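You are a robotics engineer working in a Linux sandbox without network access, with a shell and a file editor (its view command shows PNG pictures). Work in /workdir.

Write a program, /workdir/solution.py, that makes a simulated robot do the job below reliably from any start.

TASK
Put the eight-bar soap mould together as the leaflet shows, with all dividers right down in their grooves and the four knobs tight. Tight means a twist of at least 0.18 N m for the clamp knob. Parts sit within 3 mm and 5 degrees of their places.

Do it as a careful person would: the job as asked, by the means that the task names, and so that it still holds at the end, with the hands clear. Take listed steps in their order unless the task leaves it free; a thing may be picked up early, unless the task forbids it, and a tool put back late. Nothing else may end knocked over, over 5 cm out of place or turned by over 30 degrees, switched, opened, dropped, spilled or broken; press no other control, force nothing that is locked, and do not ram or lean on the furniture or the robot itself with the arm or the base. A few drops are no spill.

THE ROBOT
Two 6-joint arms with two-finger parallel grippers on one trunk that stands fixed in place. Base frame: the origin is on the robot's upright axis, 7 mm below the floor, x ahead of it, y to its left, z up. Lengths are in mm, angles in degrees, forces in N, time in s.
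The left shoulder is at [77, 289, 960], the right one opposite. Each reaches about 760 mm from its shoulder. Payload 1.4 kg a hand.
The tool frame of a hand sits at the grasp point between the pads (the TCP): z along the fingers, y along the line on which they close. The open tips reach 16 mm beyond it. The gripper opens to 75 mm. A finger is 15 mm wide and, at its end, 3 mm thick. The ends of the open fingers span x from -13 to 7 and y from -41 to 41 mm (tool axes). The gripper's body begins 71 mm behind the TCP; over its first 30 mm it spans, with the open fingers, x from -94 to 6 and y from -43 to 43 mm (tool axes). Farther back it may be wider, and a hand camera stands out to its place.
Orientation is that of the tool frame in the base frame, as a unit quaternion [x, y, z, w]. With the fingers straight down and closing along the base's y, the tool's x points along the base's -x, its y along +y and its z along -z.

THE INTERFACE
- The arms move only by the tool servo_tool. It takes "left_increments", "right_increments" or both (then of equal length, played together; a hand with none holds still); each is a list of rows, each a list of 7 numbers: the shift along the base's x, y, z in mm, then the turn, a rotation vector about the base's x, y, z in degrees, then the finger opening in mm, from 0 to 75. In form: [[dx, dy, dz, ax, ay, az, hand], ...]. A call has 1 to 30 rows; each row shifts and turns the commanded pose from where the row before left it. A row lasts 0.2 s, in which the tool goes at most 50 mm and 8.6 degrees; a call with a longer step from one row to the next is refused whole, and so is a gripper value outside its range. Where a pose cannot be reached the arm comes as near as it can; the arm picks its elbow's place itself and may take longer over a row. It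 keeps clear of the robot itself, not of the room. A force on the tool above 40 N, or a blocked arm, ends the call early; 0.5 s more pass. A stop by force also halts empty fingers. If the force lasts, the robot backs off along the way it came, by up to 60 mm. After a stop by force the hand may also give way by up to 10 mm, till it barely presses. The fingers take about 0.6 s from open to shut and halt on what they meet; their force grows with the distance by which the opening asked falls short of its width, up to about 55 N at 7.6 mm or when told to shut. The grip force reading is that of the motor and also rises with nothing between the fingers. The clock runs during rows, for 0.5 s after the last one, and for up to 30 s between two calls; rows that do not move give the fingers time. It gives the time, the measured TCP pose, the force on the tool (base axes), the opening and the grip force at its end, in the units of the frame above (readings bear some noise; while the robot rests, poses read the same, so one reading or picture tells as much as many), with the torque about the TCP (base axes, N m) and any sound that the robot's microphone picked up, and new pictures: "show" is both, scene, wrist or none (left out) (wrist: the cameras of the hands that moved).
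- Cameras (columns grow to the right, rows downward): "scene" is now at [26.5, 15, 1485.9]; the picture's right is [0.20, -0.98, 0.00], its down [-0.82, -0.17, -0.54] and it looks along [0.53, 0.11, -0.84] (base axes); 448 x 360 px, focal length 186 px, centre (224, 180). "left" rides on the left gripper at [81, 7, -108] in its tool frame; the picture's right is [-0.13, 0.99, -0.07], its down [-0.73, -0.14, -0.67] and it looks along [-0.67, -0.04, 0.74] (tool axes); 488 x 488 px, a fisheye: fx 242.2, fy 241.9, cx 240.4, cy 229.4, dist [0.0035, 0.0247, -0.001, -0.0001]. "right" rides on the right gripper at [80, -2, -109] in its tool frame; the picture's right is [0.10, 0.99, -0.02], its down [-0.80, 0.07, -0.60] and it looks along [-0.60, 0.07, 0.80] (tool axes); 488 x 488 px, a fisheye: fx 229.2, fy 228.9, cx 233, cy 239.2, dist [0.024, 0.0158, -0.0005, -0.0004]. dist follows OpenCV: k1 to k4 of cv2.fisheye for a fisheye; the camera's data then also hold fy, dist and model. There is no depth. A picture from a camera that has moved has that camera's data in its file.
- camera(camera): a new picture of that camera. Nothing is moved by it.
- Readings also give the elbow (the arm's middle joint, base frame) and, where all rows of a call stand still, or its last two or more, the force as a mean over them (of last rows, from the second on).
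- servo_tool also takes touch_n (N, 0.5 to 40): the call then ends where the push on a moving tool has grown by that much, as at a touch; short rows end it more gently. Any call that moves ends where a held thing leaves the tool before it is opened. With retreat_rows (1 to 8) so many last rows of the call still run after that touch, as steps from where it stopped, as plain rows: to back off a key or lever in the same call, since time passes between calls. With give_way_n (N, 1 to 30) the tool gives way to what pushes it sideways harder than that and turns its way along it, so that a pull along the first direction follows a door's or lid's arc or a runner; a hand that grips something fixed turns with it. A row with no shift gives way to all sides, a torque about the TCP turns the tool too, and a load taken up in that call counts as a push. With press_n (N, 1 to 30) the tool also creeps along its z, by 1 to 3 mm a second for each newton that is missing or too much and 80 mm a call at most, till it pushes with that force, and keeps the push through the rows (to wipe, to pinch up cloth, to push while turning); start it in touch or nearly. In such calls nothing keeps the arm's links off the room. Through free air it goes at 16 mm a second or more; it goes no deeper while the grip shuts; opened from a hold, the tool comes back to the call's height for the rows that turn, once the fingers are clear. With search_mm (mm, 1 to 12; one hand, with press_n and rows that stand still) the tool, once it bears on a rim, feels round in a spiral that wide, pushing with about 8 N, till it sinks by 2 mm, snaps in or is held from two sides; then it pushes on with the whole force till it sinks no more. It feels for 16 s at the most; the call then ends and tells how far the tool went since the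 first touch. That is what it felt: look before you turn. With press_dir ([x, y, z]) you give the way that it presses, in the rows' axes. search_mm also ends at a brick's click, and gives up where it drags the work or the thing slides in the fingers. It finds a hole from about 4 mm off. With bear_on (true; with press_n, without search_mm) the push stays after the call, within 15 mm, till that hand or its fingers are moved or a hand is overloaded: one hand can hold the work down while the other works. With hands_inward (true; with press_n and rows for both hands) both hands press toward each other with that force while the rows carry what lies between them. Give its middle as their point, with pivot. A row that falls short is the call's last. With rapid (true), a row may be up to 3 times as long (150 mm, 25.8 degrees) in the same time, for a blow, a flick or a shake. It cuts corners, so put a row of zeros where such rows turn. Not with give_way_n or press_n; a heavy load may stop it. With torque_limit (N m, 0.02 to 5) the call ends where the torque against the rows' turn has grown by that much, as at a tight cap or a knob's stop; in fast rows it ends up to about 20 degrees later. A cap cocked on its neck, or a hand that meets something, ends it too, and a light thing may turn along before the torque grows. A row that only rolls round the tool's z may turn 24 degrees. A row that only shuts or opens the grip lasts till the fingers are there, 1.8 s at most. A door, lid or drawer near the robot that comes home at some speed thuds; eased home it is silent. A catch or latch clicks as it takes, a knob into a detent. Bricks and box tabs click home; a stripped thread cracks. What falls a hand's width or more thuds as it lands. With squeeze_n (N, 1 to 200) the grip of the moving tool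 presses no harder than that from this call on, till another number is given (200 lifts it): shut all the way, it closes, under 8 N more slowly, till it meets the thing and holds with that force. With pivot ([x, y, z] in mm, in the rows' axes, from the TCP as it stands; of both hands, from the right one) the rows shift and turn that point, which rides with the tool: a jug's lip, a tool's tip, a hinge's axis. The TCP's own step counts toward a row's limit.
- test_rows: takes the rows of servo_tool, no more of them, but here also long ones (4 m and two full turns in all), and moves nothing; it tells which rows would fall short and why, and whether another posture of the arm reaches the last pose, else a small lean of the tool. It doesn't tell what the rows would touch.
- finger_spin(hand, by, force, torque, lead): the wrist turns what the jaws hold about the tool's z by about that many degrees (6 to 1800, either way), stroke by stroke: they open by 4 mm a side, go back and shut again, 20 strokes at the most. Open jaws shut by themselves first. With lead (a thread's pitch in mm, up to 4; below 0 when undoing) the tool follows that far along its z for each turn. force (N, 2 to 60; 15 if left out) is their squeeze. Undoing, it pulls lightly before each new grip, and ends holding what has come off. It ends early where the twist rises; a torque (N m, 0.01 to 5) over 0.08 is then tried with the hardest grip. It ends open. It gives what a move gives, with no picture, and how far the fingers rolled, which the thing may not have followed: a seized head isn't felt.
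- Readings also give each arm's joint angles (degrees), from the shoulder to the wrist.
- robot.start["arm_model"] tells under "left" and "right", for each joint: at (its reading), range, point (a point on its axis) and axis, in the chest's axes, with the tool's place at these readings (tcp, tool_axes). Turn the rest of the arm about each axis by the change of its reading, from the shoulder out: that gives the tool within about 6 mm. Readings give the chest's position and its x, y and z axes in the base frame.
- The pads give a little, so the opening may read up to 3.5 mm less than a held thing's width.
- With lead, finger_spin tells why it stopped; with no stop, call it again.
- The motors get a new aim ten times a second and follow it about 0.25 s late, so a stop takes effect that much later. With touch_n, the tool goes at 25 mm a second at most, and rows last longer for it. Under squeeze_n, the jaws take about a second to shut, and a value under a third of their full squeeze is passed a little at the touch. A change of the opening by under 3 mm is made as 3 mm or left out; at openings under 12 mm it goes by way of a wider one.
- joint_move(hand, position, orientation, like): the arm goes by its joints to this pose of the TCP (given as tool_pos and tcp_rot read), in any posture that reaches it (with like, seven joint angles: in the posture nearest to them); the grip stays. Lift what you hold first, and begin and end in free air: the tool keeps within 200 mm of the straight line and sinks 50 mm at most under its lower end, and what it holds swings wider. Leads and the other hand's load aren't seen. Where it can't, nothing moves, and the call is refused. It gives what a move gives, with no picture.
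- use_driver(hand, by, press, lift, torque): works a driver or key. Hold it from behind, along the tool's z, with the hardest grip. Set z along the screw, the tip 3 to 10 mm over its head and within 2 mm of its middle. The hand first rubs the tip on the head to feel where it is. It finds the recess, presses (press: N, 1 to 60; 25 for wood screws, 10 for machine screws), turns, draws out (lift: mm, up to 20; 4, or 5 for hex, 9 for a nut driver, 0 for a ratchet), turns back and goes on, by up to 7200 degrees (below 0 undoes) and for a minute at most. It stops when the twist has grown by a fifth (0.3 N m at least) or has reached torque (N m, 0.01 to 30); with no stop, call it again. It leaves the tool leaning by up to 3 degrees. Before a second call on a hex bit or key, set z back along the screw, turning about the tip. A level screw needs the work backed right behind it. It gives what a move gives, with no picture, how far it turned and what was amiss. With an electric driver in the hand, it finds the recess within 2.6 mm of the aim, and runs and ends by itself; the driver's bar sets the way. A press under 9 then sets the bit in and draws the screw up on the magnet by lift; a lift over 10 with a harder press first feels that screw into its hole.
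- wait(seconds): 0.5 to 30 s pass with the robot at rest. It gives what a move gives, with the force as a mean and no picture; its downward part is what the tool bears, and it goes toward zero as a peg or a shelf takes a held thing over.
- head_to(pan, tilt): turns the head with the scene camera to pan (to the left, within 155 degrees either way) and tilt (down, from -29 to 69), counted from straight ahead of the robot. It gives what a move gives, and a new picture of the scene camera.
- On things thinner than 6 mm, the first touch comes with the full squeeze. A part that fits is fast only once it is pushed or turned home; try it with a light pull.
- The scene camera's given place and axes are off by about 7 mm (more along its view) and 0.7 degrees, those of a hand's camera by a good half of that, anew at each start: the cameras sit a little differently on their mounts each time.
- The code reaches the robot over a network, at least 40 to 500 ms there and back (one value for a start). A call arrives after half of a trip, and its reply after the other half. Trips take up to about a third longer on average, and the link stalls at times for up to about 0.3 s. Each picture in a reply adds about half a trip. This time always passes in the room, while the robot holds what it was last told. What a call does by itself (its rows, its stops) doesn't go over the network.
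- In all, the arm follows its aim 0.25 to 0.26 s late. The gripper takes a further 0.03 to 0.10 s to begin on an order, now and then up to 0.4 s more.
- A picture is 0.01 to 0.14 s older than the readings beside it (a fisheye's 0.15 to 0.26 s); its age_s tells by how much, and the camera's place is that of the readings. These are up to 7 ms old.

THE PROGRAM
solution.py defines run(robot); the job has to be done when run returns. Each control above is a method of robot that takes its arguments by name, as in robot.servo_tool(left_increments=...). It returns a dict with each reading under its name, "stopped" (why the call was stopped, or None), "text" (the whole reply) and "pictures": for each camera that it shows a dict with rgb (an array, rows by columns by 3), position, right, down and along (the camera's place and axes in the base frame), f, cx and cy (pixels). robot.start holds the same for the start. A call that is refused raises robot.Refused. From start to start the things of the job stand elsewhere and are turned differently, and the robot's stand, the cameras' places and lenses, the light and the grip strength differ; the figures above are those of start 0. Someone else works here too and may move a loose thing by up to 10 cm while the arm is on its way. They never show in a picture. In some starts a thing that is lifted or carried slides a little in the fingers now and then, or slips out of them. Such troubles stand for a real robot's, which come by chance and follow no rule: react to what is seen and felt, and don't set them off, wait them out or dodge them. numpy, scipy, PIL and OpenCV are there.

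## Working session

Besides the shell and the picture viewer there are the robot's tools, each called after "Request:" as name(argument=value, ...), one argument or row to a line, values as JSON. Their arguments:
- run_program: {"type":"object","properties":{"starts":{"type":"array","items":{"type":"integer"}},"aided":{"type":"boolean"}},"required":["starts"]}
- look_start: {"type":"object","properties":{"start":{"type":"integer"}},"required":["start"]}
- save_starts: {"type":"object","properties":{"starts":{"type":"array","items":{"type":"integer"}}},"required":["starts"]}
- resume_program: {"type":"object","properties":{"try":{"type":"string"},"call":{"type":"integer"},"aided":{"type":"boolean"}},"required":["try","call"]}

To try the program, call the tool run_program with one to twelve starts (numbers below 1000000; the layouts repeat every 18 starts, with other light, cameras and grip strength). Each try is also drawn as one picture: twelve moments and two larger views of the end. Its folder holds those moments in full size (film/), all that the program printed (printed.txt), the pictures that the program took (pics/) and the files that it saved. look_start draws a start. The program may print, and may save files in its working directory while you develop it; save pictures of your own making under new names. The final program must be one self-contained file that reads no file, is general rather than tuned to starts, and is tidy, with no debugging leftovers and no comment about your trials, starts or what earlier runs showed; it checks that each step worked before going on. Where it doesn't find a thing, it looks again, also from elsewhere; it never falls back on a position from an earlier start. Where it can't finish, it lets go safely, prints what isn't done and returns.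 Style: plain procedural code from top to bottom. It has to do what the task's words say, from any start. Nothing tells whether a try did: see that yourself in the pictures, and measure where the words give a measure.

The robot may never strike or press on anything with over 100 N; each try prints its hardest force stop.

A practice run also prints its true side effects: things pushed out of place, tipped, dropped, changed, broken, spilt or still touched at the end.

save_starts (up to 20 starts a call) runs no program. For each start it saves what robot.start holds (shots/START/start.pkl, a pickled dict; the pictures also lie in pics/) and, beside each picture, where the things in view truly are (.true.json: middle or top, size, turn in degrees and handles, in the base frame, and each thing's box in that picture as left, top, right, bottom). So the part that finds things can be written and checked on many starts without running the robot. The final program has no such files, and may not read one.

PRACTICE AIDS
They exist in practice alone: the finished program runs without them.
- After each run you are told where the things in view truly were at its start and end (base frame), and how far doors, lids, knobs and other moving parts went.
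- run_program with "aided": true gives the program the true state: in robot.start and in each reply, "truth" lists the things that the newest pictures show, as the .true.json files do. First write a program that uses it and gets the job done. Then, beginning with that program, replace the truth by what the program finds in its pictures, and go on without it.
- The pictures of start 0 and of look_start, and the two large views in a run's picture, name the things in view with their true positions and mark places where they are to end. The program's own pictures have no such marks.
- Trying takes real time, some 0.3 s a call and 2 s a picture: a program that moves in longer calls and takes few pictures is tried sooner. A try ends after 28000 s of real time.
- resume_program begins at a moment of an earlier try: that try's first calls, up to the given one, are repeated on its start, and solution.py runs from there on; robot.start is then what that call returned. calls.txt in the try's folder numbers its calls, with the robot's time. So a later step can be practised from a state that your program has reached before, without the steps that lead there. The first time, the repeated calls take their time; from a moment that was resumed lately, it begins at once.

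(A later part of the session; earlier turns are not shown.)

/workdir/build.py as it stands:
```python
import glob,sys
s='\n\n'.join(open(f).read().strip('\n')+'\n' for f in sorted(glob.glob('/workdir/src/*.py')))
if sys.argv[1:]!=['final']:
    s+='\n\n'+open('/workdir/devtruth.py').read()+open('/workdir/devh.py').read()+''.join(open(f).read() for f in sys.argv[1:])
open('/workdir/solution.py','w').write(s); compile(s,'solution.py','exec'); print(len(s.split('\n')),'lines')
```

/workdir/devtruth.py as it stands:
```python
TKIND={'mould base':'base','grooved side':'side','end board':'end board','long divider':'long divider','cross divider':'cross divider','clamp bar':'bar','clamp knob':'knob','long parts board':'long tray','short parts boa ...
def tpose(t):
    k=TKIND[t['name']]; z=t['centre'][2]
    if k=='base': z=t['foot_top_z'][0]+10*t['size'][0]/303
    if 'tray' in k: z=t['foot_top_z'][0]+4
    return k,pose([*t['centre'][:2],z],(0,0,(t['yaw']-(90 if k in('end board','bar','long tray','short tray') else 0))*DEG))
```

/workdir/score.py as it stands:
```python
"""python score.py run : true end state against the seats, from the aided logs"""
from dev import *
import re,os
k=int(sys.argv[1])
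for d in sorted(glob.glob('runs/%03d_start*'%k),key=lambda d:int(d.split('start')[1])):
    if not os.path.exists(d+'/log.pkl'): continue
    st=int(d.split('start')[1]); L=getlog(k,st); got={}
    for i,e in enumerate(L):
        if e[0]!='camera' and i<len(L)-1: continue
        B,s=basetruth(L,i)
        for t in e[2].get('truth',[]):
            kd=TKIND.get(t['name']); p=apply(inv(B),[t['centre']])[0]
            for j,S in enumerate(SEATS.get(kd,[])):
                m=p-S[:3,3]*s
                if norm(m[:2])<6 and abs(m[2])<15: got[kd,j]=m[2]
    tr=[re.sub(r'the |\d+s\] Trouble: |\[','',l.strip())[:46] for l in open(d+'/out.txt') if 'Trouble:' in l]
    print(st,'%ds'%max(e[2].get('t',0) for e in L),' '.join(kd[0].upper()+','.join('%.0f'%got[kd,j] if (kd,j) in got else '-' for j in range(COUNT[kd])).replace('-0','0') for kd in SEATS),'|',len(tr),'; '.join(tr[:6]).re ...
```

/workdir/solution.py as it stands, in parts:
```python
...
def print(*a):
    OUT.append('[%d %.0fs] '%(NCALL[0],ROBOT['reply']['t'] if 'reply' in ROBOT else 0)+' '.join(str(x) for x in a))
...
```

```bash
cd /workdir && ls && wc -l src/*.py && cat l.sh && python score.py 028 | tail -40
```

```text
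build.py
cal0.py
cal1.py
cal2.py
cal3.py
dev.py
devh.py
devtruth.py
e1.py
e2.py
ed.py
explib.py
feas.py
kin.py
l.sh
lg.py
mkres.py
pics
plan.py
runs
score.py
shots
solution.py
src
start0
t1.py
t213.py
t79.py
t81.py
t_al.py
t_c.py
t_cmd.py
t_dab.py
t_dab2.py
t_dab3.py
t_db.py
t_det.py
t_dr.py
t_edge.py
t_end.py
t_f2.py
t_fall.py
t_h.py
t_insp.py
t_k48.py
t_kb.py
t_kb2.py
t_kb3.py
t_kb4.py
t_kin.py
t_kl.py
t_kl2.py
t_knob.py
t_lag.py
t_mem.py
t_mem2.py
t_pa.py
t_plan.py
t_po.py
t_rc.py
t_rc2.py
t_sc2.py
t_sc3.py
t_sc4.py
t_scene.py
t_tq.py
t_tq2.py
t_tq3.py
t_tq4.py
t_track.py
t_wr.py
t_x70.py
tmp
tools_view.py
x1.py
x2.py
x3.py
x4.py
x5.py
x6.py
   176 src/a_geom.py
   121 src/b_shapes.py
   203 src/c_belief.py
   339 src/d_vision.py
   323 src/e_motion.py
   503 src/f_find.py
   243 src/g_plan.py
   655 src/h_skills.py
   143 src/i_job.py
  2706 total
python lg.py "$@" | sed "s/check_seated/cs/g; s/seat_part/seat/g; s/[0-9]*\/[0-9]*s search_at 0.5; //g; s/\([0-9]*\)\/[0-9]*s /\1 /g; s/press_on/po/g; s/doubt_dividers/rd/g; s/Trouble: the/!/g; s/[0-9]* inspect_load [lr 1.5]*; /i/g; s/[0-9]* bear_on_tip . K.; /./g"
102 3289s S1,1 E1,1 L0 C0,0,0 B1,1 K1,1,1,1 | 6 320 X gone; 382 X gone; 415 there is no way to get a X to ; 486 fingers did not close on X 1; 505 fingers did not get round X 1; 524 fingers did not get round X 1
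103 2403s S1,1 E1,1 L0 C1,1,1 B1,1 K1,1,1,1 | 3 228 X gone; 338 X gone; 571 fingers did not get round knob 2
104 1654s S0,0 E0,0 L1 C-,1,1 B-,- K-,-,-,- | 13 402 fingers did not get round X 2; 423 fingers did not close on X 2; 442 fingers did not close on X 2; 462 fingers did not close on X 2; 482 fingers did not close on X 2; 502 fingers did not close on X 2
110 2505s S0,0 E0,0 L0 C0,0,0 B0,0 K1,1,1,1 | 0 
122 3256s S0,0 E0,0 L1 C1,1,1 B0,0 K1,1,1,1 | 7 178 end board 1 slipped out of fingers; 379 X gone; 445 fingers did not get round X 2; 466 fingers did not close on X 2; 487 fingers did not close on X 2; 772 knob 4 does not sit in fingers as it shoul
125 2816s S1,1 E1,1 L0 C0,0,0 B1,1 K1,1,1,1 | 3 333 X gone; 714 knob gone; 959 fingers did not close on knob
140 2548s S0,0 E0,0 L1 C2,1,1 B0,0 K1,1,1,1 | 4 349 X gone; 424 fingers did not get round X 2; 451 fingers did not close on X 2; 596 knob gone
141 4168s S0,0 E0,0 L1 C2,1,1 B1,1 K1,-,1,1 | 14 414 X gone; 918 fingers did not close on knob; 928 knob 2 is not in its seat; 1103 knob gone; 1194 there is no way to get a knob to its seat; 1265 knob gone
143 2517s S1,1 E1,1 L0 C0,0,1 B1,1 K1,1,1,1 | 0 
161 2538s S1,1 E1,1 L0 C0,0,0 B1,1 K1,1,1,1 | 5 966 fingers did not close on knob; 982 fingers did not close on knob; 998 fingers did not close on knob; 1014 fingers did not close on knob; 1030 fingers did not close on knob
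```

```bash
cd /workdir && cat src/i_job.py
```

```text
# ---------------------------------------------------------------- the job

def finished(kind):
    return sum(BODY[name].get("home", False) for name in seated(kind))


def take_stock(kind):
    """Count the loose parts that lie in a seat as seated, and those that could not be taken as lost."""
    for name in loose(kind):
        seats = [seat for seat in free_seats(kind) if has_entered(name, seat)]
        if seats:
            BODY[name]["seat"] = seats[0]
            attach(name, "base")
        elif BODY[name].get("suspect"):
            lose(name)


def advance(kind, whim):
    """Do the next step toward getting one more part of a kind home."""
    take_stock(kind)
    held = [name for name in map(load_of, HANDS) if name]
    for name in seated(kind):
        if not held and not BODY[name].get("home"):
            if kind == "knob":
                tighten(name)
            else:
                check_seated(name)
            BODY[name]["home"] = True
            return
    if not held and missing(kind):
        return search_for(kind)
    steps = {name: next_step(name, free_seats(kind), whim, False) for name in held or loose(kind)}
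    if min(step["cost"] for step in steps.values()) > 6:
        steps = {name: next_step(name, free_seats(kind), whim, True) for name in steps}
    name = min(steps, key=lambda key: steps[key]["cost"])
    step = steps[name]
    if np.isinf(step["cost"]) or BODY[name].get("failures", 0) >= 2:
        if held:
            put_away(step["hand"])
        else:
            lose(name)
        raise Trouble(f"there is no way to get a {kind} to its seat")
    if step["do"] == "take":
        take(name, step["hand"], step["grip"])
    elif step["do"] == "rest":
        rest(step["hand"], name, step["spot"])
    elif step["do"] == "pass":
        hand_over(step["hand"], name, step["spot"], step["grip"])
    else:
        seat_part(step["hand"], name, step["spot"])


def recover(trouble):
    """Get both hands clear after a trouble. A part that is in its seat stays there."""
    for hand in HANDS:
        name = load_of(hand)
        if name:
            order("wait", seconds=0.6)
            if not still_holds(hand):
                lose(name)
            elif "seat" in BODY[name] and has_entered(name, BODY[name]["seat"]):
                let_go(hand, name, "base")
    for hand in sorted(HANDS, key=lambda hand: bool(load_of(hand))):
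        back_off(hand)
    if str(trouble) == BASE_MOVED:
        find_base_again()


def persist(step, done, patience):
    """Repeat step(number of troubles so far) till done(), recovering from each trouble. Tells whether it got there."""
    troubles, pending = 0, None
    for _ in range(12 * patience):
        try:
            if pending:
                trouble, pending = pending, None
                recover(trouble)
            elif done() or troubles > patience:
                break
            else:
                step(troubles)
        except (Trouble, ROBOT["robot"].Refused, ValueError) as trouble:
            print("Trouble:", trouble)
            troubles, pending = troubles + 1, trouble if troubles <= patience else None
    return done()


def complete(wanted):
    """Get so many parts of each kind home, in the leaflet's order."""
    def due():
        held = [BODY[name]["kind"] for name in map(load_of, HANDS) if name]
        return held + [kind for kind, count in wanted.items() if finished(kind) < count]

    if not persist(lambda troubles: advance(due()[0], min(troubles, 3)), lambda: not due(), 12):
        raise Trouble(f"a {due()[0]} could not be put in")


def doubt_dividers(limit):
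    """Work on the knobs shakes the dividers up: those that seem more than limit mm high are to be seen to again."""
    for name in seated("long divider") + seated("cross divider"):
        BODY[name]["home"] = misfit(name, BODY[name]["seat"])[1].mean() < limit


def bring_base_in_reach():
    for _ in range(3):
        goals = [better_stand()]
        if goals[0] is None:
            break
        persist(lambda _: draw_base(goals.pop()), lambda: not goals, 1)


def assemble():
    if not persist(lambda _: survey(), lambda: len(LAST_SEEN) == len(SEATS), 3):
        raise Trouble("the kit was not found")
    bring_base_in_reach()
    wanted = {}
    for kind in SEATS:
        for count in range(COUNT[kind]):
            if kind == "knob":
                doubt_dividers(1.0)
            wanted[kind] = count + 1
            complete(wanted)
    for _ in range(3):
        for name in seated("knob"):
            BODY[name]["home"] = BODY[name]["sure"]
        complete(wanted)
    doubt_dividers(-np.inf)
    complete(wanted)


def run(robot):
    wake(robot)
    try:
        assemble()
    except Trouble as trouble:
        print("Giving up:", trouble)
    for hand in sorted(HANDS, key=lambda hand: bool(load_of(hand))):
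        persist(lambda _: put_away(hand), lambda: not load_of(hand), 3)
        for action in (back_off, park):
            with contextlib.suppress(Trouble, robot.Refused):
                action(hand)
    for kind in SEATS:
        if finished(kind) < COUNT[kind]:
            print(f"Not done: {COUNT[kind] - finished(kind)} x {kind}")
```

```bash
cd /workdir && python build.py final && python -c "import ast,sys; ast.parse(open('solution.py').read()); print('ok')" && awk 'length>120' solution.py | wc -l && grep -n -i -E "truth|harness|pickle|open\(|imwrite|\.save" solution.py | head; cp solution.py tmp/solution_029.py; rm -rf tmp/src_029; cp -r src tmp/src_029; diff tmp/solution_023.py solution.py | head -150
```

```text
2723 lines
ok
0
2011,2013c2011,2016
<     if not shows(look_at_load(hand, 1.5, (4, 12)), name) and not inspect_load(hand):
<         put_away(hand)
<         raise Trouble(f"the {name} does not sit in the fingers as it should")
---
>     for slip in (1.5, 4, 6) if BODY[name]["kind"] == "knob" else (1.5,):
>         if shows(look_at_load(hand, slip, (4, 12)), name) or inspect_load(hand):
>             return
>         lift(hand, 20)
>     put_away(hand)
>     raise Trouble(f"the {name} does not sit in the fingers as it should")
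2118c2121
<     """Lay the load down where this hand last took something, or else by the tray on its side."""
---
>     """Lay the load down near where this hand last took something, or else by its tray, away from the bench's edge."""
2121,2123c2124,2126
<     attitude[:3, 3] = 0, 0, np.abs(attitude[2, :3]) @ half_size(name)
<     moves, (middles, radii) = lattice((0, -40, 40), (0, -40, 40), range(-180, 180, 15)), thing_balls(name)
<     out = tray - ARM[hand]["root"][:2]
---
>     attitude[:3, 3] = 0, 0, np.abs(attitude[2, :3]) @ half_size(name) + bench() + 1
>     moves = np.array(list(itertools.product((0, -40, 30, 60), (0, -40, 40), (0, 8 * scale()), range(-180, 180, 15))))
>     (middles, radii), out = thing_balls(name), tray - ARM[hand]["root"][:2]
2124a2128
>     lowest = np.inf
2126c2130
<         spots = np.array([pose((x + dx, y + dy, levels()[1] + 1), (0, 0, a * DEG)) @ attitude for dx, dy, a in moves])
---
>         spots = np.array([pose((x + dx, y + dy, z), (0, 0, a * DEG)) @ attitude for dx, dy, z, a in moves])
2128,2130c2132,2136
<         cost = access(hand, name, spots, (inv(place(name)) @ tool(hand))[None], 50)[:, 0] - room + norm(moves) / 40
<         if cost.min() < np.inf:
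<             T = tool_for(hand, name, spots[cost.argmin()])
---
>         margin = apply(inv(ROBOT["bench edge"]) @ spots, middles)[..., 0].min(1)
>         cost = access(hand, name, spots, (inv(place(name)) @ tool(hand))[None], 50)[:, 0] - room
>         cost += norm(moves / (40, 40, 8, 40)) + np.where(margin > 20, (70 - margin).clip(0) / 6, np.inf)
>         if cost.min() < lowest + 5:
>             lowest, T = cost.min(), tool_for(hand, name, spots[cost.argmin()])
2499,2500c2505,2510
<     """Screw a knob down, stroke by stroke, till it holds against the twist that makes it tight."""
<     seat, wide = BODY[name]["seat"], 32 * scale() + 12
---
>     """Screw a knob down, stroke by stroke, till it holds against the twist that makes it tight.
> 
>     A finger that catches on the bar would feel the same, so a knob is sure only once it has held again,
>     straight away, in a higher grip from another heading.
>     """
>     seat, wide, held_at = BODY[name]["seat"], 32 * scale() + 12, BODY[name].get("held at")
2544a2555
>     height += 0 if held_at is None else 2
2546a2558,2560
>     if held_at is not None:
>         grip_at(max(first, middle, key=lambda angle: abs(np.sin(angle - 15 * DEG - held_at))), True)
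>     tight = BODY[name]["sure"] = held_at is not None and holds_twist()
2547a2562,2563
>         if tight:
>             break
2551,2553c2567,2568
<         if not free and holds_twist():
<             break
<     else:
---
>         tight = not free and holds_twist()
>     if not tight:
2555a2571
>     BODY[name]["held at"] = yaw()
2684a2701,2704
>     for _ in range(3):
>         for name in seated("knob"):
>             BODY[name]["home"] = BODY[name]["sure"]
>         complete(wanted)
```

Request:
run_program(
  starts=[218],
)

```text
start 218: the program ran to its end; ended at 2542 s after 1104 calls; force stops 0; side effects: none; picture: runs/029_start218/film.png
truly, at the start (base frame, mm): mould base middle [338.0, 20.0, 781.0], turned -83.0 degrees; grooved side middle [329.0, 319.0, 768.0], turned -179.0 degrees; clamp bar middle [326.0, 448.0, 752.0], turned 86.0 degrees; grooved side middle [335.0, 268.0, 768.0], turned 179.0 degrees; clamp bar middle [338.0, 392.0, 752.0], turned 89.0 degrees; long divider middle [337.0, 351.0, 768.0], turned 179.0 degrees; end board middle [372.0, -184.0, 768.0], turned 106.0 degrees; end board middle [383.0, -224.0, 768.0], turned 106.0 degrees; cross divider middle [394.0, -264.0, 768.0], turned -164.0 degrees; cross divider middle [405.0, -303.0, 768.0], turned -164.0 degrees; cross divider middle [416.0, -343.0, 768.0], turned 29.0 degrees; clamp knob middle [246.0, -206.0, 755.0], turned 64.0 degrees; clamp knob middle [257.0, -276.0, 755.0], turned -148.0 degrees; clamp knob middle [287.0, -312.0, 755.0], turned 150.0 degrees; clamp knob middle [276.0, -417.0, 751.0], turned -70.0 degrees; long parts board middle [337.0, 352.0, 751.0], turned -91.0 degrees
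truly, at the end (base frame, mm): mould base middle [339.0, 17.0, 781.0], turned -81.0 degrees; grooved side middle [254.0, 4.0, 780.0], turned -81.0 degrees; clamp bar middle [357.0, -104.0, 806.0], turned 99.0 degrees; grooved side middle [424.0, 31.0, 780.0], turned 99.0 degrees; clamp bar middle [321.0, 138.0, 806.0], turned 98.0 degrees; long divider middle [339.0, 17.0, 779.0], turned 99.0 degrees; end board middle [323.0, 123.0, 780.0], turned -81.0 degrees; end board middle [355.0, -89.0, 780.0], turned 99.0 degrees; cross divider middle [339.0, 17.0, 780.0], turned -171.0 degrees; cross divider middle [347.0, -34.0, 780.0], turned -171.0 degrees; cross divider middle [331.0, 69.0, 780.0], turned 9.0 degrees; clamp knob middle [235.0, 125.0, 820.0], turned -168.0 degrees; clamp knob middle [442.0, -91.0, 820.0], turned -101.0 degrees; clamp knob middle [273.0, -117.0, 820.0], turned 27.0 degrees; clamp knob middle [405.0, 151.0, 820.0], turned -154.0 degrees; long parts board middle [337.0, 352.0, 751.0], turned -91.0 degrees
Trouble: the cross divider is not where it was
```

```bash
cd /workdir && ./l.sh 028 104 330 700 | cut -c1-2500 | head -80
```

```text
; 331 cs X1; 335 po X1 0.2 12.0; 345 take X3 r; 355 hand_over r X3; 367 seat l X3; iii394 cs X3; 395 take X2 r; 402 ! fingers did not get round the X2; 406 search_for cross divider; 414 take X2 r; 423 ! fingers did not close on the X2; 427 search_for cross divider; 435 take X2 r; 442 ! fingers did not close on the X2; 446 search_for cross divider; 454 take X2 r; 462 ! fingers did not close on the X2; 466 search_for cross divider; 474 take X2 r; 482 ! fingers did not close on the X2; 486 search_for cross divider; 494 take X2 r; 502 ! fingers did not close on the X2; 506 search_for cross divider; 514 take X2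 r; 522 ! fingers did not close on the X2; 526 search_for cross divider; 534 take X2 r; 541 ! fingers did not close on the X2; 545 search_for cross divider; 569 take X2 r; 577 ! fingers did not close on the X2; 581 search_for cross divider; 597 take X2 r; 606 ! fingers did not close on the X2; 610 search_for cross divider; 626 take X2 r; 633 ! fingers did not close on the X2; 637 search_for cross divider; 645 take X2 r; 653 ! fingers did not close on the X2; 657 search_for cross divider; 673 take X2 r; 680 ! fingers did not close on the X2; 684 Giving up: a Xcould not be put in; 687 Not done: 1 x cross divider; 687 Not done: 2 x bar; 687 Not done: 4 x knob; 687 real 2580 cpu 413
```

```bash
cd /workdir && sed -n 1,330p src/h_skills.py
```

```text
# ---------------------------------------------------------------- taking and putting

BASE_MOVED = "the base is not where it was"
TIGHT = 0.32  # N m, as read with the wrist's friction in it


def hover(hand, T, height):
    """Travel to a pose that far over T, or as high over it as the arm gets."""
    q, room = reach(hand, np.array([raised(T, h) for h in np.linspace(height, 0, 10)]))
    if room.max() < 0:
        raise Trouble("the arm does not reach that far")
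    travel(hand, q[np.argmax(room >= min(room.max(), 3 * DEG))])


def look_at_part(hand, name, doubt, offset=None):
    """Look at a loose part that may be off by doubt. Gives the view, or None if other things hide the part in it."""
    kind = BODY[name]["kind"]
    loosen(name, np.multiply(doubt, [0.6, 1, 0.1, 0.5, 1, 5] if kind == "knob" else 1))
    if tilt(kind, place(name)) > 8 * DEG:
        loosen(name, np.multiply(doubt, [0, 0, 1, 4, 10 if kind == "knob" else 1, 0]))
    view = look(hand) if offset is None else look_from(hand, place(name)[:3, 3], offset)
    if shows(view, name):
        return view
    if offset is None and view["backing"].get(name, (0, 0))[1] < 30:
        return None
    raise Trouble(f"the {kind} is not where it was")


def look_at_base(hand, view=None):
    """Make sure of the base's place, in a new view or in the one just taken."""
    view = view or look(hand)
    if not shows(view, "base"):
        loosen("base", [6, 6, 0.3, 0.03, 0.03, 2])
        doubt_arm(hand, 6)
        frame = [name for name in family("base") if "divider" not in name]
        if not shows(study(view), "base") and not match(view, frame, "base", 0.52):
            raise Trouble(BASE_MOVED)
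    watch_seated(view)
    return view


def watch_seated(view):
    """A seated board that view after view fails to show has to be seen to again."""
    for name in family("base"):
        body, (share, count) = BODY[name], view["backing"].get(name, (0, 0))
        if count >= 40 and body.get("home") and body["kind"] != "knob":
            body["trust"] = 0.7 * body.get("trust", 0.75) + 0.3 * share
            if body["trust"] < 0.35:
                body.update(home=False, trust=0.75)


def look_at_load(hand, slip=1.0, wider=(), offset=None):
    """Look at the held part, which may have slid in the fingers by about slip mm and degrees, or by a wider doubt.

    With an offset, it is the other hand that looks, from there.
    """
    name, frame, ways = load_of(hand), tool(hand), np.array([1, 0.1, 1, 0.1, 1, 0.1])
    if BODY[name]["kind"] == "knob":  # a picture hardly tells its distance, so it shifts mostly across the view
        frame, ways[1:3] = frame @ spin(1, -33 * DEG), 0.3
        pin(name)
    loosen(name, slip * ways, frame)
    view = look(hand) if offset is None else look_from(OTHER[hand], place(name)[:3, 3], offset)
    for doubt in wider:
        share, cov = view["backing"].get(name, (0, 0)), COV.copy()
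        if share[0] < 0.6:
            loosen(name, np.where(ways == 1, doubt, 4 * ways), frame)
            if not match(view, [name], name, max(share[0] + 0.1, enough(name) + 0.08)):
                COV[:], view["backing"][name] = cov, share
    return view


def inspect_load(hand, slip=3.0):
    """Look at a held board from the side, as its own hand sees it only edge-on. Tells whether it was made out."""
    name, other, seen = load_of(hand), OTHER[hand], False
    for height in (130, 170, 210) if BODY[name]["kind"] != "knob" else ():
        toward = unit((ARM[other]["root"] - place(name)[:3, 3]) * [1, 1, 0])
        across = tool(hand)[:3, 1] * np.sign(tool(hand)[:3, 1] @ toward)
        with contextlib.suppress(Trouble):
            seen = shows(look_at_load(hand, slip, (7, 14), 110 * across + 120 * toward + height * UP), name)
        if seen:
            break
    park(other)
    return seen


def check_load(hand):
    """See how a part that has just been taken sits in the fingers."""
    name = load_of(hand)
    for slip in (1.5, 4, 6) if BODY[name]["kind"] == "knob" else (1.5,):
        if shows(look_at_load(hand, slip, (4, 12)), name) or inspect_load(hand):
            return
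        lift(hand, 20)
    put_away(hand)
    raise Trouble(f"the {name} does not sit in the fingers as it should")


def shut_on(hand, name):
    """Close the fingers on a part; it then lies square between them."""
    grip = inv(place(name)) @ tool(hand)
    width = float(grip_width(BODY[name]["kind"], grip))
    close_gently(hand, width)
    if not max(width - 4.5, 1.0) < ARM[hand]["width"] < width + 2.5:
        raise Trouble(f"the fingers did not close on the {name}")
    ARM[hand]["held width"] = ARM[hand]["width"]
    attach(name, hand)
    skew = np.abs(grip[1:3, 1]).min() / DEG
    loosen(name, [1, 4, 0.7 + skew / 5, 4 + skew, 1.5, 4], tool(hand))
    square_up(hand, name)


def square_up(hand, name):
    """Learn that a held part lies flat against the pads."""
    T = inv(tool(hand)) @ place(name)
    turn = spin(2, np.arctan2(-T[1, 0], T[1, 1]) if BODY[name]["kind"] == "knob" else 0)
    T = T @ turn
    axis = np.argmax(np.abs(T[1, :3]))
    square = nudge(T, np.r_[0, -T[1, 3], 0, np.cross(T[:3, axis] * np.sign(T[1, axis]), (0, 1, 0))])
    doubt = np.array([np.inf] * 3 + [0.7] * 3)
    doubt[axis], doubt[3 + axis] = 0.7, np.inf
    set_place(name, place(name) @ turn, hand)
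    assume(name, tool(hand) @ square, hand, doubt)
    set_place(name, place(name) @ inv(turn), hand)


def take(name, hand, grip):
    """Pick a part up."""
    kind = BODY[name]["kind"]
    BODY[name]["suspect"] = True
    park(OTHER[hand])
    ARM[hand]["opening"] = 75.0
    hover(hand, place(name) @ grip, 75)
    view = look_at_part(hand, name, [5, 3, 2, 1.5, 0.5, 1.5])
    if not view:
        view = look_at_part(hand, name, np.zeros(6), 190 * UP)
        hover(hand, place(name) @ grip, 75)
    check_way_round(view, name)
    T, width = place(name) @ grip, float(grip_width(kind, grip))
    slacks = np.array([8.0, 6, 5, 4, 3, 2])
    room = finger_room(np.tile(shift(z=5) @ T, (6, 1, 1)), width + 2 * slacks, solids([name]))
    ARM[hand]["opening"] = width + 2 * slacks[np.argmax(np.minimum(room, slacks))]
    corners = apply(place(name), lattice((-1, 1), (-1, 1), (-1, 1)) * half_size(name)) - T[:3, 3]
    above = min((corners @ (raised(T, 1) - T)[:3, 3]).max() + 28, 45)
    glide(hand, raised(T, above))
    look_at_part(hand, name, [1, 1, 0.3, 0.3, 0.1, 0.5])
    T = place(name) @ grip
    trim(hand, raised(T, above - 2), 1.5)
    glide(hand, T, 5)
    if trim(hand, T, 3.5 if kind in ("side", "end board") else 1.2, tries=1) > 5:
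        raise Trouble(f"the fingers did not get round the {name}")
    if np.ptp(corners[:, 2]) < 8:
        q = np.repeat(postures(hand, [shift(z=-1) @ T]), 6, 0)
        tremble(hand, q, np.linspace(1.5, 0.5, 6), bend_for(hand, q, -2 * UP))
    elif tool(hand)[2, 3] - T[2, 3] > 0.2 * np.ptp(corners[:, 2]):
        ease_to(hand, shift(z=-1) @ T)
    shut_on(hand, name)
    on_mould = np.all(np.abs(apply(inv(place("base")), [T[:3, 3]])[0, :2]) < half_size("base")[:2])
    if not on_mould:
        ARM[hand]["free spot"] = T[:2, 3]
    lift(hand, 80 if on_mould else 60, 8)
    check_load(hand)
    BODY[name]["suspect"] = False


def check_way_round(view, name):
    kind = BODY[name]["kind"]
    T, margin = right_way_round([view], kind, place(name), list(layout([name, *FURNISHINGS]).values()))
    if margin > 1.2 and T[:3, 2] @ place(name)[:3, 2] < 0:
        set_place(name, T, BODY[name]["parent"])
        raise Trouble(f"the {kind} is the other way round")


def tool_for(hand, name, T):
    """The tool pose that brings a held part to T."""
    return T @ inv(place(name)) @ tool(hand)


def let_go(hand, name, parent):
    relax(hand)
    attach(name, parent)
    set_fingers(hand, max(ARM[hand]["width"] + 10, 13))
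    loosen(name, [1.5, 1.5, 2, 2, 1, 1])
    jostle()
    lift(hand, 55)
    set_fingers(hand, 75)


def rest(hand, name, spot):
    """Stand a part down on the mould for a new grip."""
    on_base = inv(place("base")) @ spot
    hover(hand, tool_for(hand, name, spot), 95)
    look_at_base(hand, look_at_load(hand, 2, (5, 12)))
    glide(hand, tool_for(hand, name, shift(z=10) @ place("base") @ on_base))
    glide(hand, tool_for(hand, name, shift(z=-2.5) @ place("base") @ on_base), 3, free=False)
    let_go(hand, name, None)
    look(hand)


def put_away(hand):
    """Lay the load down near where this hand last took something, or else by its tray, away from the bench's edge."""
    name, tray = load_of(hand), place(FURNISHINGS[HANDS.index(hand)])[:2, 3]
    attitude = levelled(BODY[name]["kind"], place(name))
    attitude[:3, 3] = 0, 0, np.abs(attitude[2, :3]) @ half_size(name) + bench() + 1
    moves = np.array(list(itertools.product((0, -40, 30, 60), (0, -40, 40), (0, 8 * scale()), range(-180, 180, 15))))
    (middles, radii), out = thing_balls(name), tray - ARM[hand]["root"][:2]
    T = hand_pose((*(tray - 50 * unit(out)), bench() + 50), np.arctan2(out[1], out[0]), 15 * DEG)
    lowest = np.inf
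    for x, y in (tray, ARM[hand].get("free spot", tray)):
        spots = np.array([pose((x + dx, y + dy, z), (0, 0, a * DEG)) @ attitude for dx, dy, z, a in moves])
        room = clearance(apply(shift(z=8) @ spots, middles), radii, solids([name]), 8.0)
        margin = apply(inv(ROBOT["bench edge"]) @ spots, middles)[..., 0].min(1)
        cost = access(hand, name, spots, (inv(place(name)) @ tool(hand))[None], 50)[:, 0] - room
        cost += norm(moves / (40, 40, 8, 40)) + np.where(margin > 20, (70 - margin).clip(0) / 6, np.inf)
        if cost.min() < lowest + 5:
            lowest, T = cost.min(), tool_for(hand, name, spots[cost.argmin()])
    park(OTHER[hand])
    hover(hand, T, 70)
    glide(hand, T, 6, free=False)
    let_go(hand, name, None)
    lose(name)


def hand_over(hand, name, spot, grip):
    """Pass a part to the other hand."""
    taker = OTHER[hand]
    travel(hand, postures(hand, [tool_for(hand, name, spot)])[0])
    look_at_load(hand, 2, (5, 12))
    ARM[taker]["opening"] = 75.0
    travel(taker, postures(taker, [place(name) @ grip @ shift(z=-45)])[0])
    look(taker)
    ARM[taker]["opening"] = min(float(grip_width(BODY[name]["kind"], grip)) + 18, 75)
    glide(taker, place(name) @ grip, 6)
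    trim(taker, place(name) @ grip, 1.5, tries=2)
    if norm(gap(tool(taker), place(name) @ grip)[:3]) > 8:
        raise Trouble("the hands did not meet")
    shut_on(taker, name)
    set_fingers(hand, ARM[hand]["width"] + 18)
    glide(hand, tool(hand) @ shift(z=-45), 8)
    park(hand)
    check_load(taker)


def stud_grip(hand, tip, move):
    """The best tool pose for holding a stud while the base makes that move, and its cost."""
    out = tip - ARM[hand]["root"]
    angles = lattice(np.arange(-40, 41, 20) * DEG, np.arange(0, 41, 8) * DEG, [0])
    poses = np.array([hand_pose(tip - 14 * UP, np.arctan2(out[1], out[0]) / 2 + yaw, lean) for yaw, lean, _ in angles])
    cost = strain(hand, poses, 50) + strain(hand, move @ poses, 50) + np.sum(angles ** 2, 1)
    cost[ball_gap(*arm_balls(hand, reach(hand, poses)[0], 30), *arm_balls(OTHER[hand])) < 25] = np.inf
    return poses[cost.argmin()], cost.min()


def draw_base(goal):
    """Slide the base to goal by its two nearest studs, one in each hand."""
    move = goal @ inv(place("base"))
    tips = apply(place("base"), STUDS * scale())
    near = sorted(np.argsort(tips[:, 0])[:2], key=lambda i: -tips[i, 1])
    holds, leads = {}, {}
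    for hand in HANDS:
        park(hand)
    for hand, i in zip(HANDS, near):
        T, cost = stud_grip(hand, tips[i], move)
        if np.isfinite(cost):
            on_base = inv(place("base")) @ T
            ARM[hand]["opening"] = 30.0
            hover(hand, T, 50)
            look_at_base(hand)
            glide(hand, place("base") @ on_base, 8)
            trim(hand, place("base") @ on_base, 2.0, tries=1)
            set_fingers(hand, 0)
            set_fingers(hand, 0)
            if ARM[hand]["width"] < 2:
                raise Trouble("the fingers did not close on a stud")
            holds[hand] = inv(place("base")) @ tool(hand)
            leads[hand] = bend_for(hand, joints(hand), 2.5 * unit(gap(T, move @ T)[:3]))
    start = place("base")
    step = gap(start, move @ start)
    for share in [*eased((norm(step[:3]) + 150 * norm(step[3:])) / 9), *np.ones(12)]:
        for hand, hold in holds.items():
            q = postures(hand, [nudge(start, step * share) @ hold])[0]
            follow(hand, [(joints(hand) + q) / 2, q], leads[hand])
            leads[hand] = np.clip(leads[hand] + 0.7 * (q - joints(hand)), -10 * DEG, 10 * DEG)
        if all(norm((tool(hand) - move @ start @ hold)[:2, 3]) < 2.5 for hand, hold in holds.items()):
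            break
    for hand, hold in holds.items():
        relax(hand)
        set_fingers(hand, 30)
    set_place("base", move @ start, None)
    loosen("base", [10, 10, 0.3, 0.03, 0.03, 4])
    for hand in holds:
        lift(hand, 50)
        park(hand)
    find_base_again()


# ---------------------------------------------------------------- seating parts

def line_up(hand, name, goal, within):
    """Bring a held part to goal(), by the pictures."""
    ends = half_size(name) * [(-1, 0, -1), (1, 0, -1)]
    for attempt in range(5):
        ease_to(hand, tool_for(hand, name, goal()))
        if attempt in (0, 3):
            look_at_base(hand, look_at_load(hand, 0.4))
        if norm((apply(place(name), ends) - apply(goal(), ends)) * [1, 1, 0.2]).max() < within + 0.3 * attempt:
            break


def feel_down(hand, name, T, top, bottom, size, force=0.0, rows=29):
    """Lower a held part from top to bottom mm over T, trembling and circling by up to size mm; look at a board."""
    k = np.arange(1, rows + 1)
    swell = size * np.minimum(k / (0.7 * rows), 1) * np.minimum((rows - k) / 3, 1)
    phase = k * 0.55 + RNG.uniform(0, 2 * np.pi)
    twist = np.sin(k * 0.95) * 0.6 / max(half_size(name)[0], 80)
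    steps = np.c_[0.7 * np.sin(phase), np.cos(phase), 0 * k, 0 * k, 0 * k, twist] * swell[:, None]
    grip = inv(place(name)) @ tool(hand)
    path = postures(hand, [shift(z=z) @ T @ pose(step[:3], step[3:]) @ grip
                           for z, step in zip(np.linspace(top, bottom, rows), steps)])
    push = bend_for(hand, path, -force * UP) * np.interp(k, (0, rows / 2, rows - 2, rows), (0, 1, 1, 0))[:, None]
    tremble(hand, path, 1.3 * np.minimum((rows + 1 - k) / 4, 1), push)
    jostle()
    if BODY[name]["kind"] != "knob":
        doubt_arm(hand, 2)
        look_at_load(hand, 1 + force / 10, (4, 10))


def home_pose(name, seat):
    """A part's pose in a seat, the same way round as it is now."""
    goals = seat_pose(seat) @ twins(BODY[name]["kind"])
    return goals[np.einsum("nij,ij->n", goals[:, :3, :3], place(name)[:3, :3]).argmax()]
```

```bash
cd /workdir && sed -n 330,660p src/h_skills.py
```

```text
def misfit(name, seat):
    """How far each end of a part is from its seat on the base: sideways, and upward."""
    goal, T = home_pose(name, seat), place(name)
    ends = half_size(name) * [(-1, 0, 0), (1, 0, 0)] * (BODY[name]["kind"] != "knob")
    miss = apply(T, ends) - apply(goal, ends)
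    return norm(miss[:, :2]) + 100 * (np.sum(goal[:3, :3] * T[:3, :3]) < 2.9), miss[:, 2]


def confine(name):
    """Learn that a part in its grooves or on its studs can be off in height alone."""
    if has_entered(name, BODY[name]["seat"]):
        doubt = [0.6, 0.6, np.inf, 1, np.inf, np.inf if "knob" in name else 0.4]
        assume(name, home_pose(name, BODY[name]["seat"]), "base", doubt)


def has_entered(name, seat):
    """Whether a part is on its studs or in its grooves with both ends."""
    kind, (aside, heights) = BODY[name]["kind"], misfit(name, seat)
    depths = ENTRY[kind] * scale() - heights
    return aside.max() < (7.5 if kind == "knob" else 4.5) and depths.min() > 3 and depths.mean() > 4.5


def wriggle_in(hand, name, T):
    """Feel a board into its seat from T, at the seat's mouth. Tells whether it has entered."""
    seat, entry = BODY[name]["seat"], ENTRY[BODY[name]["kind"]] * scale()
    on_base, drift = inv(place("base")) @ T, np.zeros(2)
    for top, size, force in ((3, 2.0, 0), (-5, 3.5, 2), (-6, 1.5, 6)):
        if force > 5 and misfit(name, seat)[1].max() > entry - 1:
            break
        feel_down(hand, name, shift(*-drift) @ place("base") @ on_base, top, -9, size, force)
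        inspect_load(hand, 1.5)
        if has_entered(name, seat):
            return True
        drift += 0.7 * (place(name) - place("base") @ on_base)[:2, 3].clip(-4, 4)
    return False


def push_home(hand, name, over):
    """Slide a held board down to over(0), its pose in its seat. Tells whether both its ends are indeed in."""
    kind, seat = BODY[name]["kind"], BODY[name]["seat"]
    entry = ENTRY[kind] * scale()
    feel_down(hand, name, over(0), entry - 8, -3, 0.5, 8 if "divider" in kind else 3, rows=int(9 + entry / 4))
    if misfit(name, seat)[1].mean() > 0.27 * entry:
        inspect_load(hand)
        if not has_entered(name, seat):
            return False
    for force in (8, 14, 20):
        heights = misfit(name, seat)[1]
        if heights.mean() < 2.0 or np.ptp(heights) > 8:
            break
        feel_down(hand, name, over(0), heights.mean(), -1, 0.7, force, rows=14)
    return True


def bear_on_tip(hand, name, T):
    """Set a held knob on its stud's tip at T, circle there under a light push, then push straight down."""
    k = np.arange(29)
    radii, phases = np.interp(k, (11, 21, 27), (0, 4.5, 0)), 0.7 * k + RNG.uniform(0, 2 * np.pi)
    steps = np.c_[radii * np.cos(phases), radii * np.sin(phases), np.interp(k, (4, 8), (6, 0))]
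    path = postures(hand, [tool_for(hand, name, pose(step) @ T) for step in steps])
    push = bend_for(hand, path, -UP)
    softness = (tool(hand, path[-1]) - tool(hand, path[-1] + push[-1]))[2, 3]
    push *= np.interp(k, (8, 13), (0, np.clip(12 / softness, 2.6, 6)))[:, None]
    tremble(hand, path, np.interp(k, (0, 8, 25, 28), (1.6, 1.3, 1.3, 0.4)), push)
    miss = (place(name) - T)[:3, 3]
    if miss[2] > -6:
        feel_down(hand, name, shift(*0.5 * miss[:2]) @ T, -6, -12, 1.5, rows=16)


def is_on_stud(hand, name):
    """Whether a held knob has sunk and stands a light tug, as one beside its stud does not."""
    seat, before = BODY[name]["seat"], place(name)
    aside, heights = misfit(name, seat)
    if aside.max() > 7 or heights.max() > ENTRY["knob"] * scale() - 4.5:
        return False
    path, away = np.tile(joints(hand), (8, 1)), unit((before - seat_pose(seat))[:3, 3] * [1, 1, 0])
    tremble(hand, path, np.linspace(1.5, 0.6, 8), bend_for(hand, path, 1.7 * away))
    if (place(name) - before)[:3, 3] @ away > 4:
        return False
    set_place(name, pose((seat_pose(seat) - before)[:3, 3] * [0.8, 0.8, 0]) @ place(name), hand)
    return True


def dab_on(hand, name, T, spacing):
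    """Try a knob at T and at spots that far apart round it, till it sinks onto its stud. Tells whether it has."""
    ahead = unit(np.cross(tool(hand)[:3, 1], UP))
    drift = tool(hand)[:3, 2] * [1.5, 1.5, 0]  # a leaning hand slides on as it lands
    for along, across in ((0, 0), (0.3, 0), (1, 0), (-0.3, 0.9), (-0.3, -0.9), (-1.2, 0)):
        spot = pose(spacing * (along * ahead + across * np.cross(UP, ahead))) @ T
        bear_on_tip(hand, name, pose(-drift) @ spot)
        if is_on_stud(hand, name):
            return True
        miss = (place(name) - spot)[:3, 3] * [1, 1, 0]
        drift += 0.7 * miss * (norm(miss) < 7)
    return False


def start_thread(hand, name):
    """Give a knob that has sunk onto its stud a first turn, as far as the hand gets with it."""
    middle, turns = place(name)[:3, 3], np.arange(1, 19) * -8 * DEG
    poses = pose(middle - 2 * UP) @ spin(2, turns) @ pose(-middle) @ tool(hand)
    room = finger_room(shift(z=7) @ poses, np.full(len(poses), 42.0), solids([name]))
    count = np.cumprod((room > 1) & np.isfinite(strain(hand, poses, 30))).sum()
    if count:
        follow(hand, postures(hand, poses[:count]))


def seat_part(hand, name, spot):
    """Put a held part onto its studs or into its grooves, and push it home."""
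    kind = BODY[name]["kind"]
    on_base, entry = inv(place("base")) @ spot, ENTRY[kind] * scale()
    seat = BODY[name]["seat"] = min(SEATS[kind], key=lambda other: norm((seat_pose(other) - spot)[:3, 3]))

    def over(height):
        return shift(z=height) @ place("base") @ on_base

    park(OTHER[hand])
    hover(hand, tool_for(hand, name, over(entry + 12)), 35)
    jostle()
    look_at_base(hand, look_at_load(hand, 2, (5, 12)))
    inspect_load(hand)
    for attempt, spacing in enumerate((3.0, 4.2, 2.0, 3.6)):
        glide(hand, tool_for(hand, name, over(entry + 8)), 8)
        if attempt:
            look_at_load(hand, 3, (6, 12))
            inspect_load(hand)
        line_up(hand, name, lambda: over(entry + 6), 1.3)
        if kind == "knob":
            entered = dab_on(hand, name, over(entry), spacing)
        else:
            entered = wriggle_in(hand, name, over(entry)) and push_home(hand, name, over)
        if entered:
            break
    else:
        BODY[name]["failures"] = BODY[name].get("failures", 0) + 1
        raise Trouble(f"the {kind} did not go in")
    if kind == "knob":
        start_thread(hand, name)
    let_go(hand, name, "base")


def knob_height(hand, name, expected):
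    """How high a knob on its stud is over its seat, as far as a new picture tells; else as high as expected."""
    seat = BODY[name]["seat"]
    set_place(name, shift(z=expected) @ seat_pose(seat), "base")
    assume(name, place(name), "base", [0.3, 0.3, 0.3, 0.5, 0.5, np.inf])
    loosen(name, [0.3, 0.3, 2.5, 0.5, 0.5, 20])
    jostle(2.0)
    return misfit(name, seat)[1].mean() if shows(look_at_base(hand), name) else expected


def measure_seated(hand, name, closely):
    """Look at a part on the base; gives the height of each end over its seat."""
    seat = BODY[name]["seat"]
    for attempt in range(int(closely), 4):
        if attempt > 1:
            set_place(name, seat_pose(seat), "base")
        if attempt:
            hand = nearer_hand(place(name)[:3, 3] + (0, 80 * SIGN[hand], 0))
            park(OTHER[hand])
            loosen(name, [1, 0.7, 2 * attempt ** 2, 1, attempt, 20 if "knob" in name else 0.4])
        confine(name)
        view = look_from(hand, place(name)[:3, 3], RNG.normal(size=3) * 30 + (-90, 0, 190)) if attempt else None
        if shows(look_at_base(hand, view), name) and has_entered(name, seat):
            return misfit(name, seat)[1]
    lose(name)
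    raise Trouble(f"the {name} is not in its seat")


def press_on(name, end, force):
    """Press a seated part down with shut fingers, toward its end -1 or 1 or in between."""
    T = place(name)
    spot = T[:3, 3] + T[:3, 0] * end * 0.66 * half_size(name)[0] + half_size(name)[2] * UP
    angles = lattice(np.arange(0, 360, 15) * DEG, np.arange(0, 41, 8) * DEG, [0])
    poses = np.array([hand_pose(spot, heading(T) + yaw, lean) @ shift(-min(1 + 20 * lean, 4), 0, -16)
                      for yaw, lean, _ in angles])
    cost = np.array([strain(hand, poses, 45) for hand in HANDS]) + 4 * angles[:, 1] ** 2 + np.cos(angles[:, 0]) ** 2
    cost[:, finger_room(shift(z=4) @ poses, np.zeros(len(poses)), solids([name])) < 2] = np.inf
    if np.isinf(cost.min()):
        raise Trouble(f"no hand can press the {name} down")
    i, j = np.unravel_index(cost.argmin(), cost.shape)
    hand, on_part = HANDS[i], inv(T) @ poses[j]
    park(OTHER[hand])
    ARM[hand]["opening"] = 0.0
    hover(hand, poses[j], 35)
    look_at_base(hand)
    T = place(name) @ on_part
    glide(hand, shift(z=7) @ T, 8)
    trim(hand, shift(z=5) @ T, 1.3)
    path = postures(hand, [shift(z=z) @ T for z in np.linspace(3, -3, 16)])
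    push = bend_for(hand, path, -force * UP) * np.linspace(-0.4, 1.2, 16).clip(0, 1)[:, None]
    tremble(hand, path, np.linspace(1.3, 0.6, 16), push)
    relax(hand)
    lift(hand, 50)
    set_fingers(hand, 75)
    loosen(name, [0.7, 0.5, 2 + 0.5 * misfit(name, BODY[name]["seat"])[1].max(), 0.5, 2, 0.3])
    jostle()
    return hand


def check_seated(name):
    """See that a part is right down in its seat, and press it there if it is not."""
    hand = min(HANDS, key=lambda other: norm((tool(other) - place(name))[:3, 3]))
    slack = 1.2 if "divider" in name else 2.0
    heights = measure_seated(hand, name, norm((tool(hand) - place(name))[:3, 3]) > 220)
    if slack < heights.max() < 2.5:
        heights = measure_seated(hand, name, True)
    for force in (12, 18, 24, 30, 30):
        if heights.max() < slack:
            break
        rocks = "cross" in name and np.ptp(heights) < 8  # it then turns on the long divider like a seesaw
        hand = press_on(name, np.clip((heights[1] - heights[0]) / 2, -1, 1) * (0.25 if rocks else 1), force)
        before, heights = heights, measure_seated(hand, name, False)
        if before.sum() - heights.sum() < 1:
            slack = min(slack + 0.7, 3)
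            if heights.max() > slack:
                heights = measure_seated(hand, name, True)
    if heights.max() > 3:
        raise Trouble(f"the {name} does not go down")
    if "divider" not in name:
        level = shift(z=-heights.mean()) @ levelled(BODY[name]["kind"], place(name))
        assume(name, level, "base", [np.inf, np.inf, 0.2, np.inf, 0.1, np.inf])


# ---------------------------------------------------------------- the knobs

def best_stroke(name, seat):
    """The hand and lean with which a knob can be turned farthest in one grip, and the headings from and to."""
    yaws, leans = np.arange(-300, 301, 6) * DEG, np.arange(0, 41, 5) * DEG
    best = (0.0,)
    for lean in leans:
        poses = np.array([knob_grip(seat, 3, yaw, lean) for yaw in yaws])
        clear = finger_room(shift(z=4) @ poses, np.full(len(yaws), 44.0), solids([name])) > 3
        for hand in HANDS:
            runs = ndimage.label(clear & (reach(hand, poses)[1] > 5 * DEG))[0]
            for run in ndimage.find_objects(runs):
                span = yaws[run]
                best = max(best, (np.ptp(span) * (1 - 0.6 * lean), hand, lean, span[-1], span[0]))
    if best[0] < 20 * DEG:
        raise Trouble("no hand can turn the knob")
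    return best[1:]


def knob_grip(seat, height, yaw, lean):
    """The tool pose for gripping a knob that is height mm over its seat."""
    tips = 16 * np.cos(lean) + 6 * np.sin(lean)
    point = seat_pose(seat)[:3, 3] + (height - 4.5 * scale() + tips) * UP
    return hand_pose(point, yaw, lean) @ shift(2 + 6 * np.sin(lean))


def tighten(name):
    """Screw a knob down, stroke by stroke, till it holds against the twist that makes it tight.

    A finger that catches on the bar would feel the same, so a knob is sure only once it has held again,
    straight away, in a higher grip from another heading.
    """
    seat, wide, held_at = BODY[name]["seat"], 32 * scale() + 12, BODY[name].get("held at")
    hand, lean, first, last = best_stroke(name, seat)
    middle = (first + last) / 2

    def yaw():
        T = tool(hand)
        return middle + (np.arctan2(-T[0, 1], T[1, 1]) - middle + np.pi) % (2 * np.pi) - np.pi

    def turn(start, end, speed, **options):
        yaws = start + (end - start) * eased(abs(end - start) / (speed * DEG))
        return follow(hand, postures(hand, [knob_grip(seat, height, a, lean) for a in yaws]), rapid=True, **options)

    def grip_at(angle, check):
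        set_fingers(hand, wide)
        turn(yaw(), angle, 20)
        if check:
            loosen(name, [0.5, 0.5, 1.5, 1, 1, 20])
            jostle()
            look_at_base(hand)
        trim(hand, knob_grip(seat, height, angle, lean), 2.5, tries=1)
        set_fingers(hand, 0, squeeze_n=20)
        if ARM[hand]["width"] > 32 * scale():
            set_fingers(hand, 0)
        if not 24 * scale() < ARM[hand]["width"] < 33 * scale():
            BODY[name]["suspect"] = True
            raise Trouble("the fingers did not close on the knob")

    def holds_twist():
        if yaw() - last < 0.25 * (first - last):
            grip_at(middle + 0.2 * (first - last), True)
        set_fingers(hand, 0, squeeze_n=200)
        steps = np.arange(yaw(), last, -10 * DEG)[:7]
        for count, (start, end) in enumerate(zip(steps, steps[1:])):
            turn(start, end, 6)
            twist = ROBOT["reply"][f"{hand}_wrist_torque"][2]
            if twist >= TIGHT or (count and twist < 0.12):
                return twist >= TIGHT
        return False

    if BODY[name].pop("suspect", False):
        measure_seated(hand, name, True)
    park(OTHER[hand])
    ARM[hand]["opening"] = 75.0
    hover(hand, knob_grip(seat, 5, middle, lean), 35)
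    height = np.clip(knob_height(hand, name, np.clip(misfit(name, seat)[1].mean(), 0, 5)) - 1, 0, 5)
    height += 0 if held_at is None else 2
    set_fingers(hand, wide)
    glide(hand, knob_grip(seat, height, middle, lean), 8)
    if held_at is not None:
        grip_at(max(first, middle, key=lambda angle: abs(np.sin(angle - 15 * DEG - held_at))), True)
    tight = BODY[name]["sure"] = held_at is not None and holds_twist()
    for stroke in range(int(12 * 2 * np.pi / (first - last))):
        if tight:
            break
        grip_at(first, stroke % 4 == 0)
        free = turn(yaw(), last, 16, torque_limit=0.22)
        height = max(height - (first - yaw()) / (2 * np.pi), 0)
        tight = not free and holds_twist()
    if not tight:
        BODY[name]["suspect"] = True
        raise Trouble("the knob does not come tight")
    BODY[name]["held at"] = yaw()
    relax(hand)
    set_fingers(hand, wide, squeeze_n=200)
    lift(hand, 45)
    set_fingers(hand, 75)
    if knob_height(hand, name, 0) > 3.5:
        raise Trouble("the knob is not down on the bar")
```

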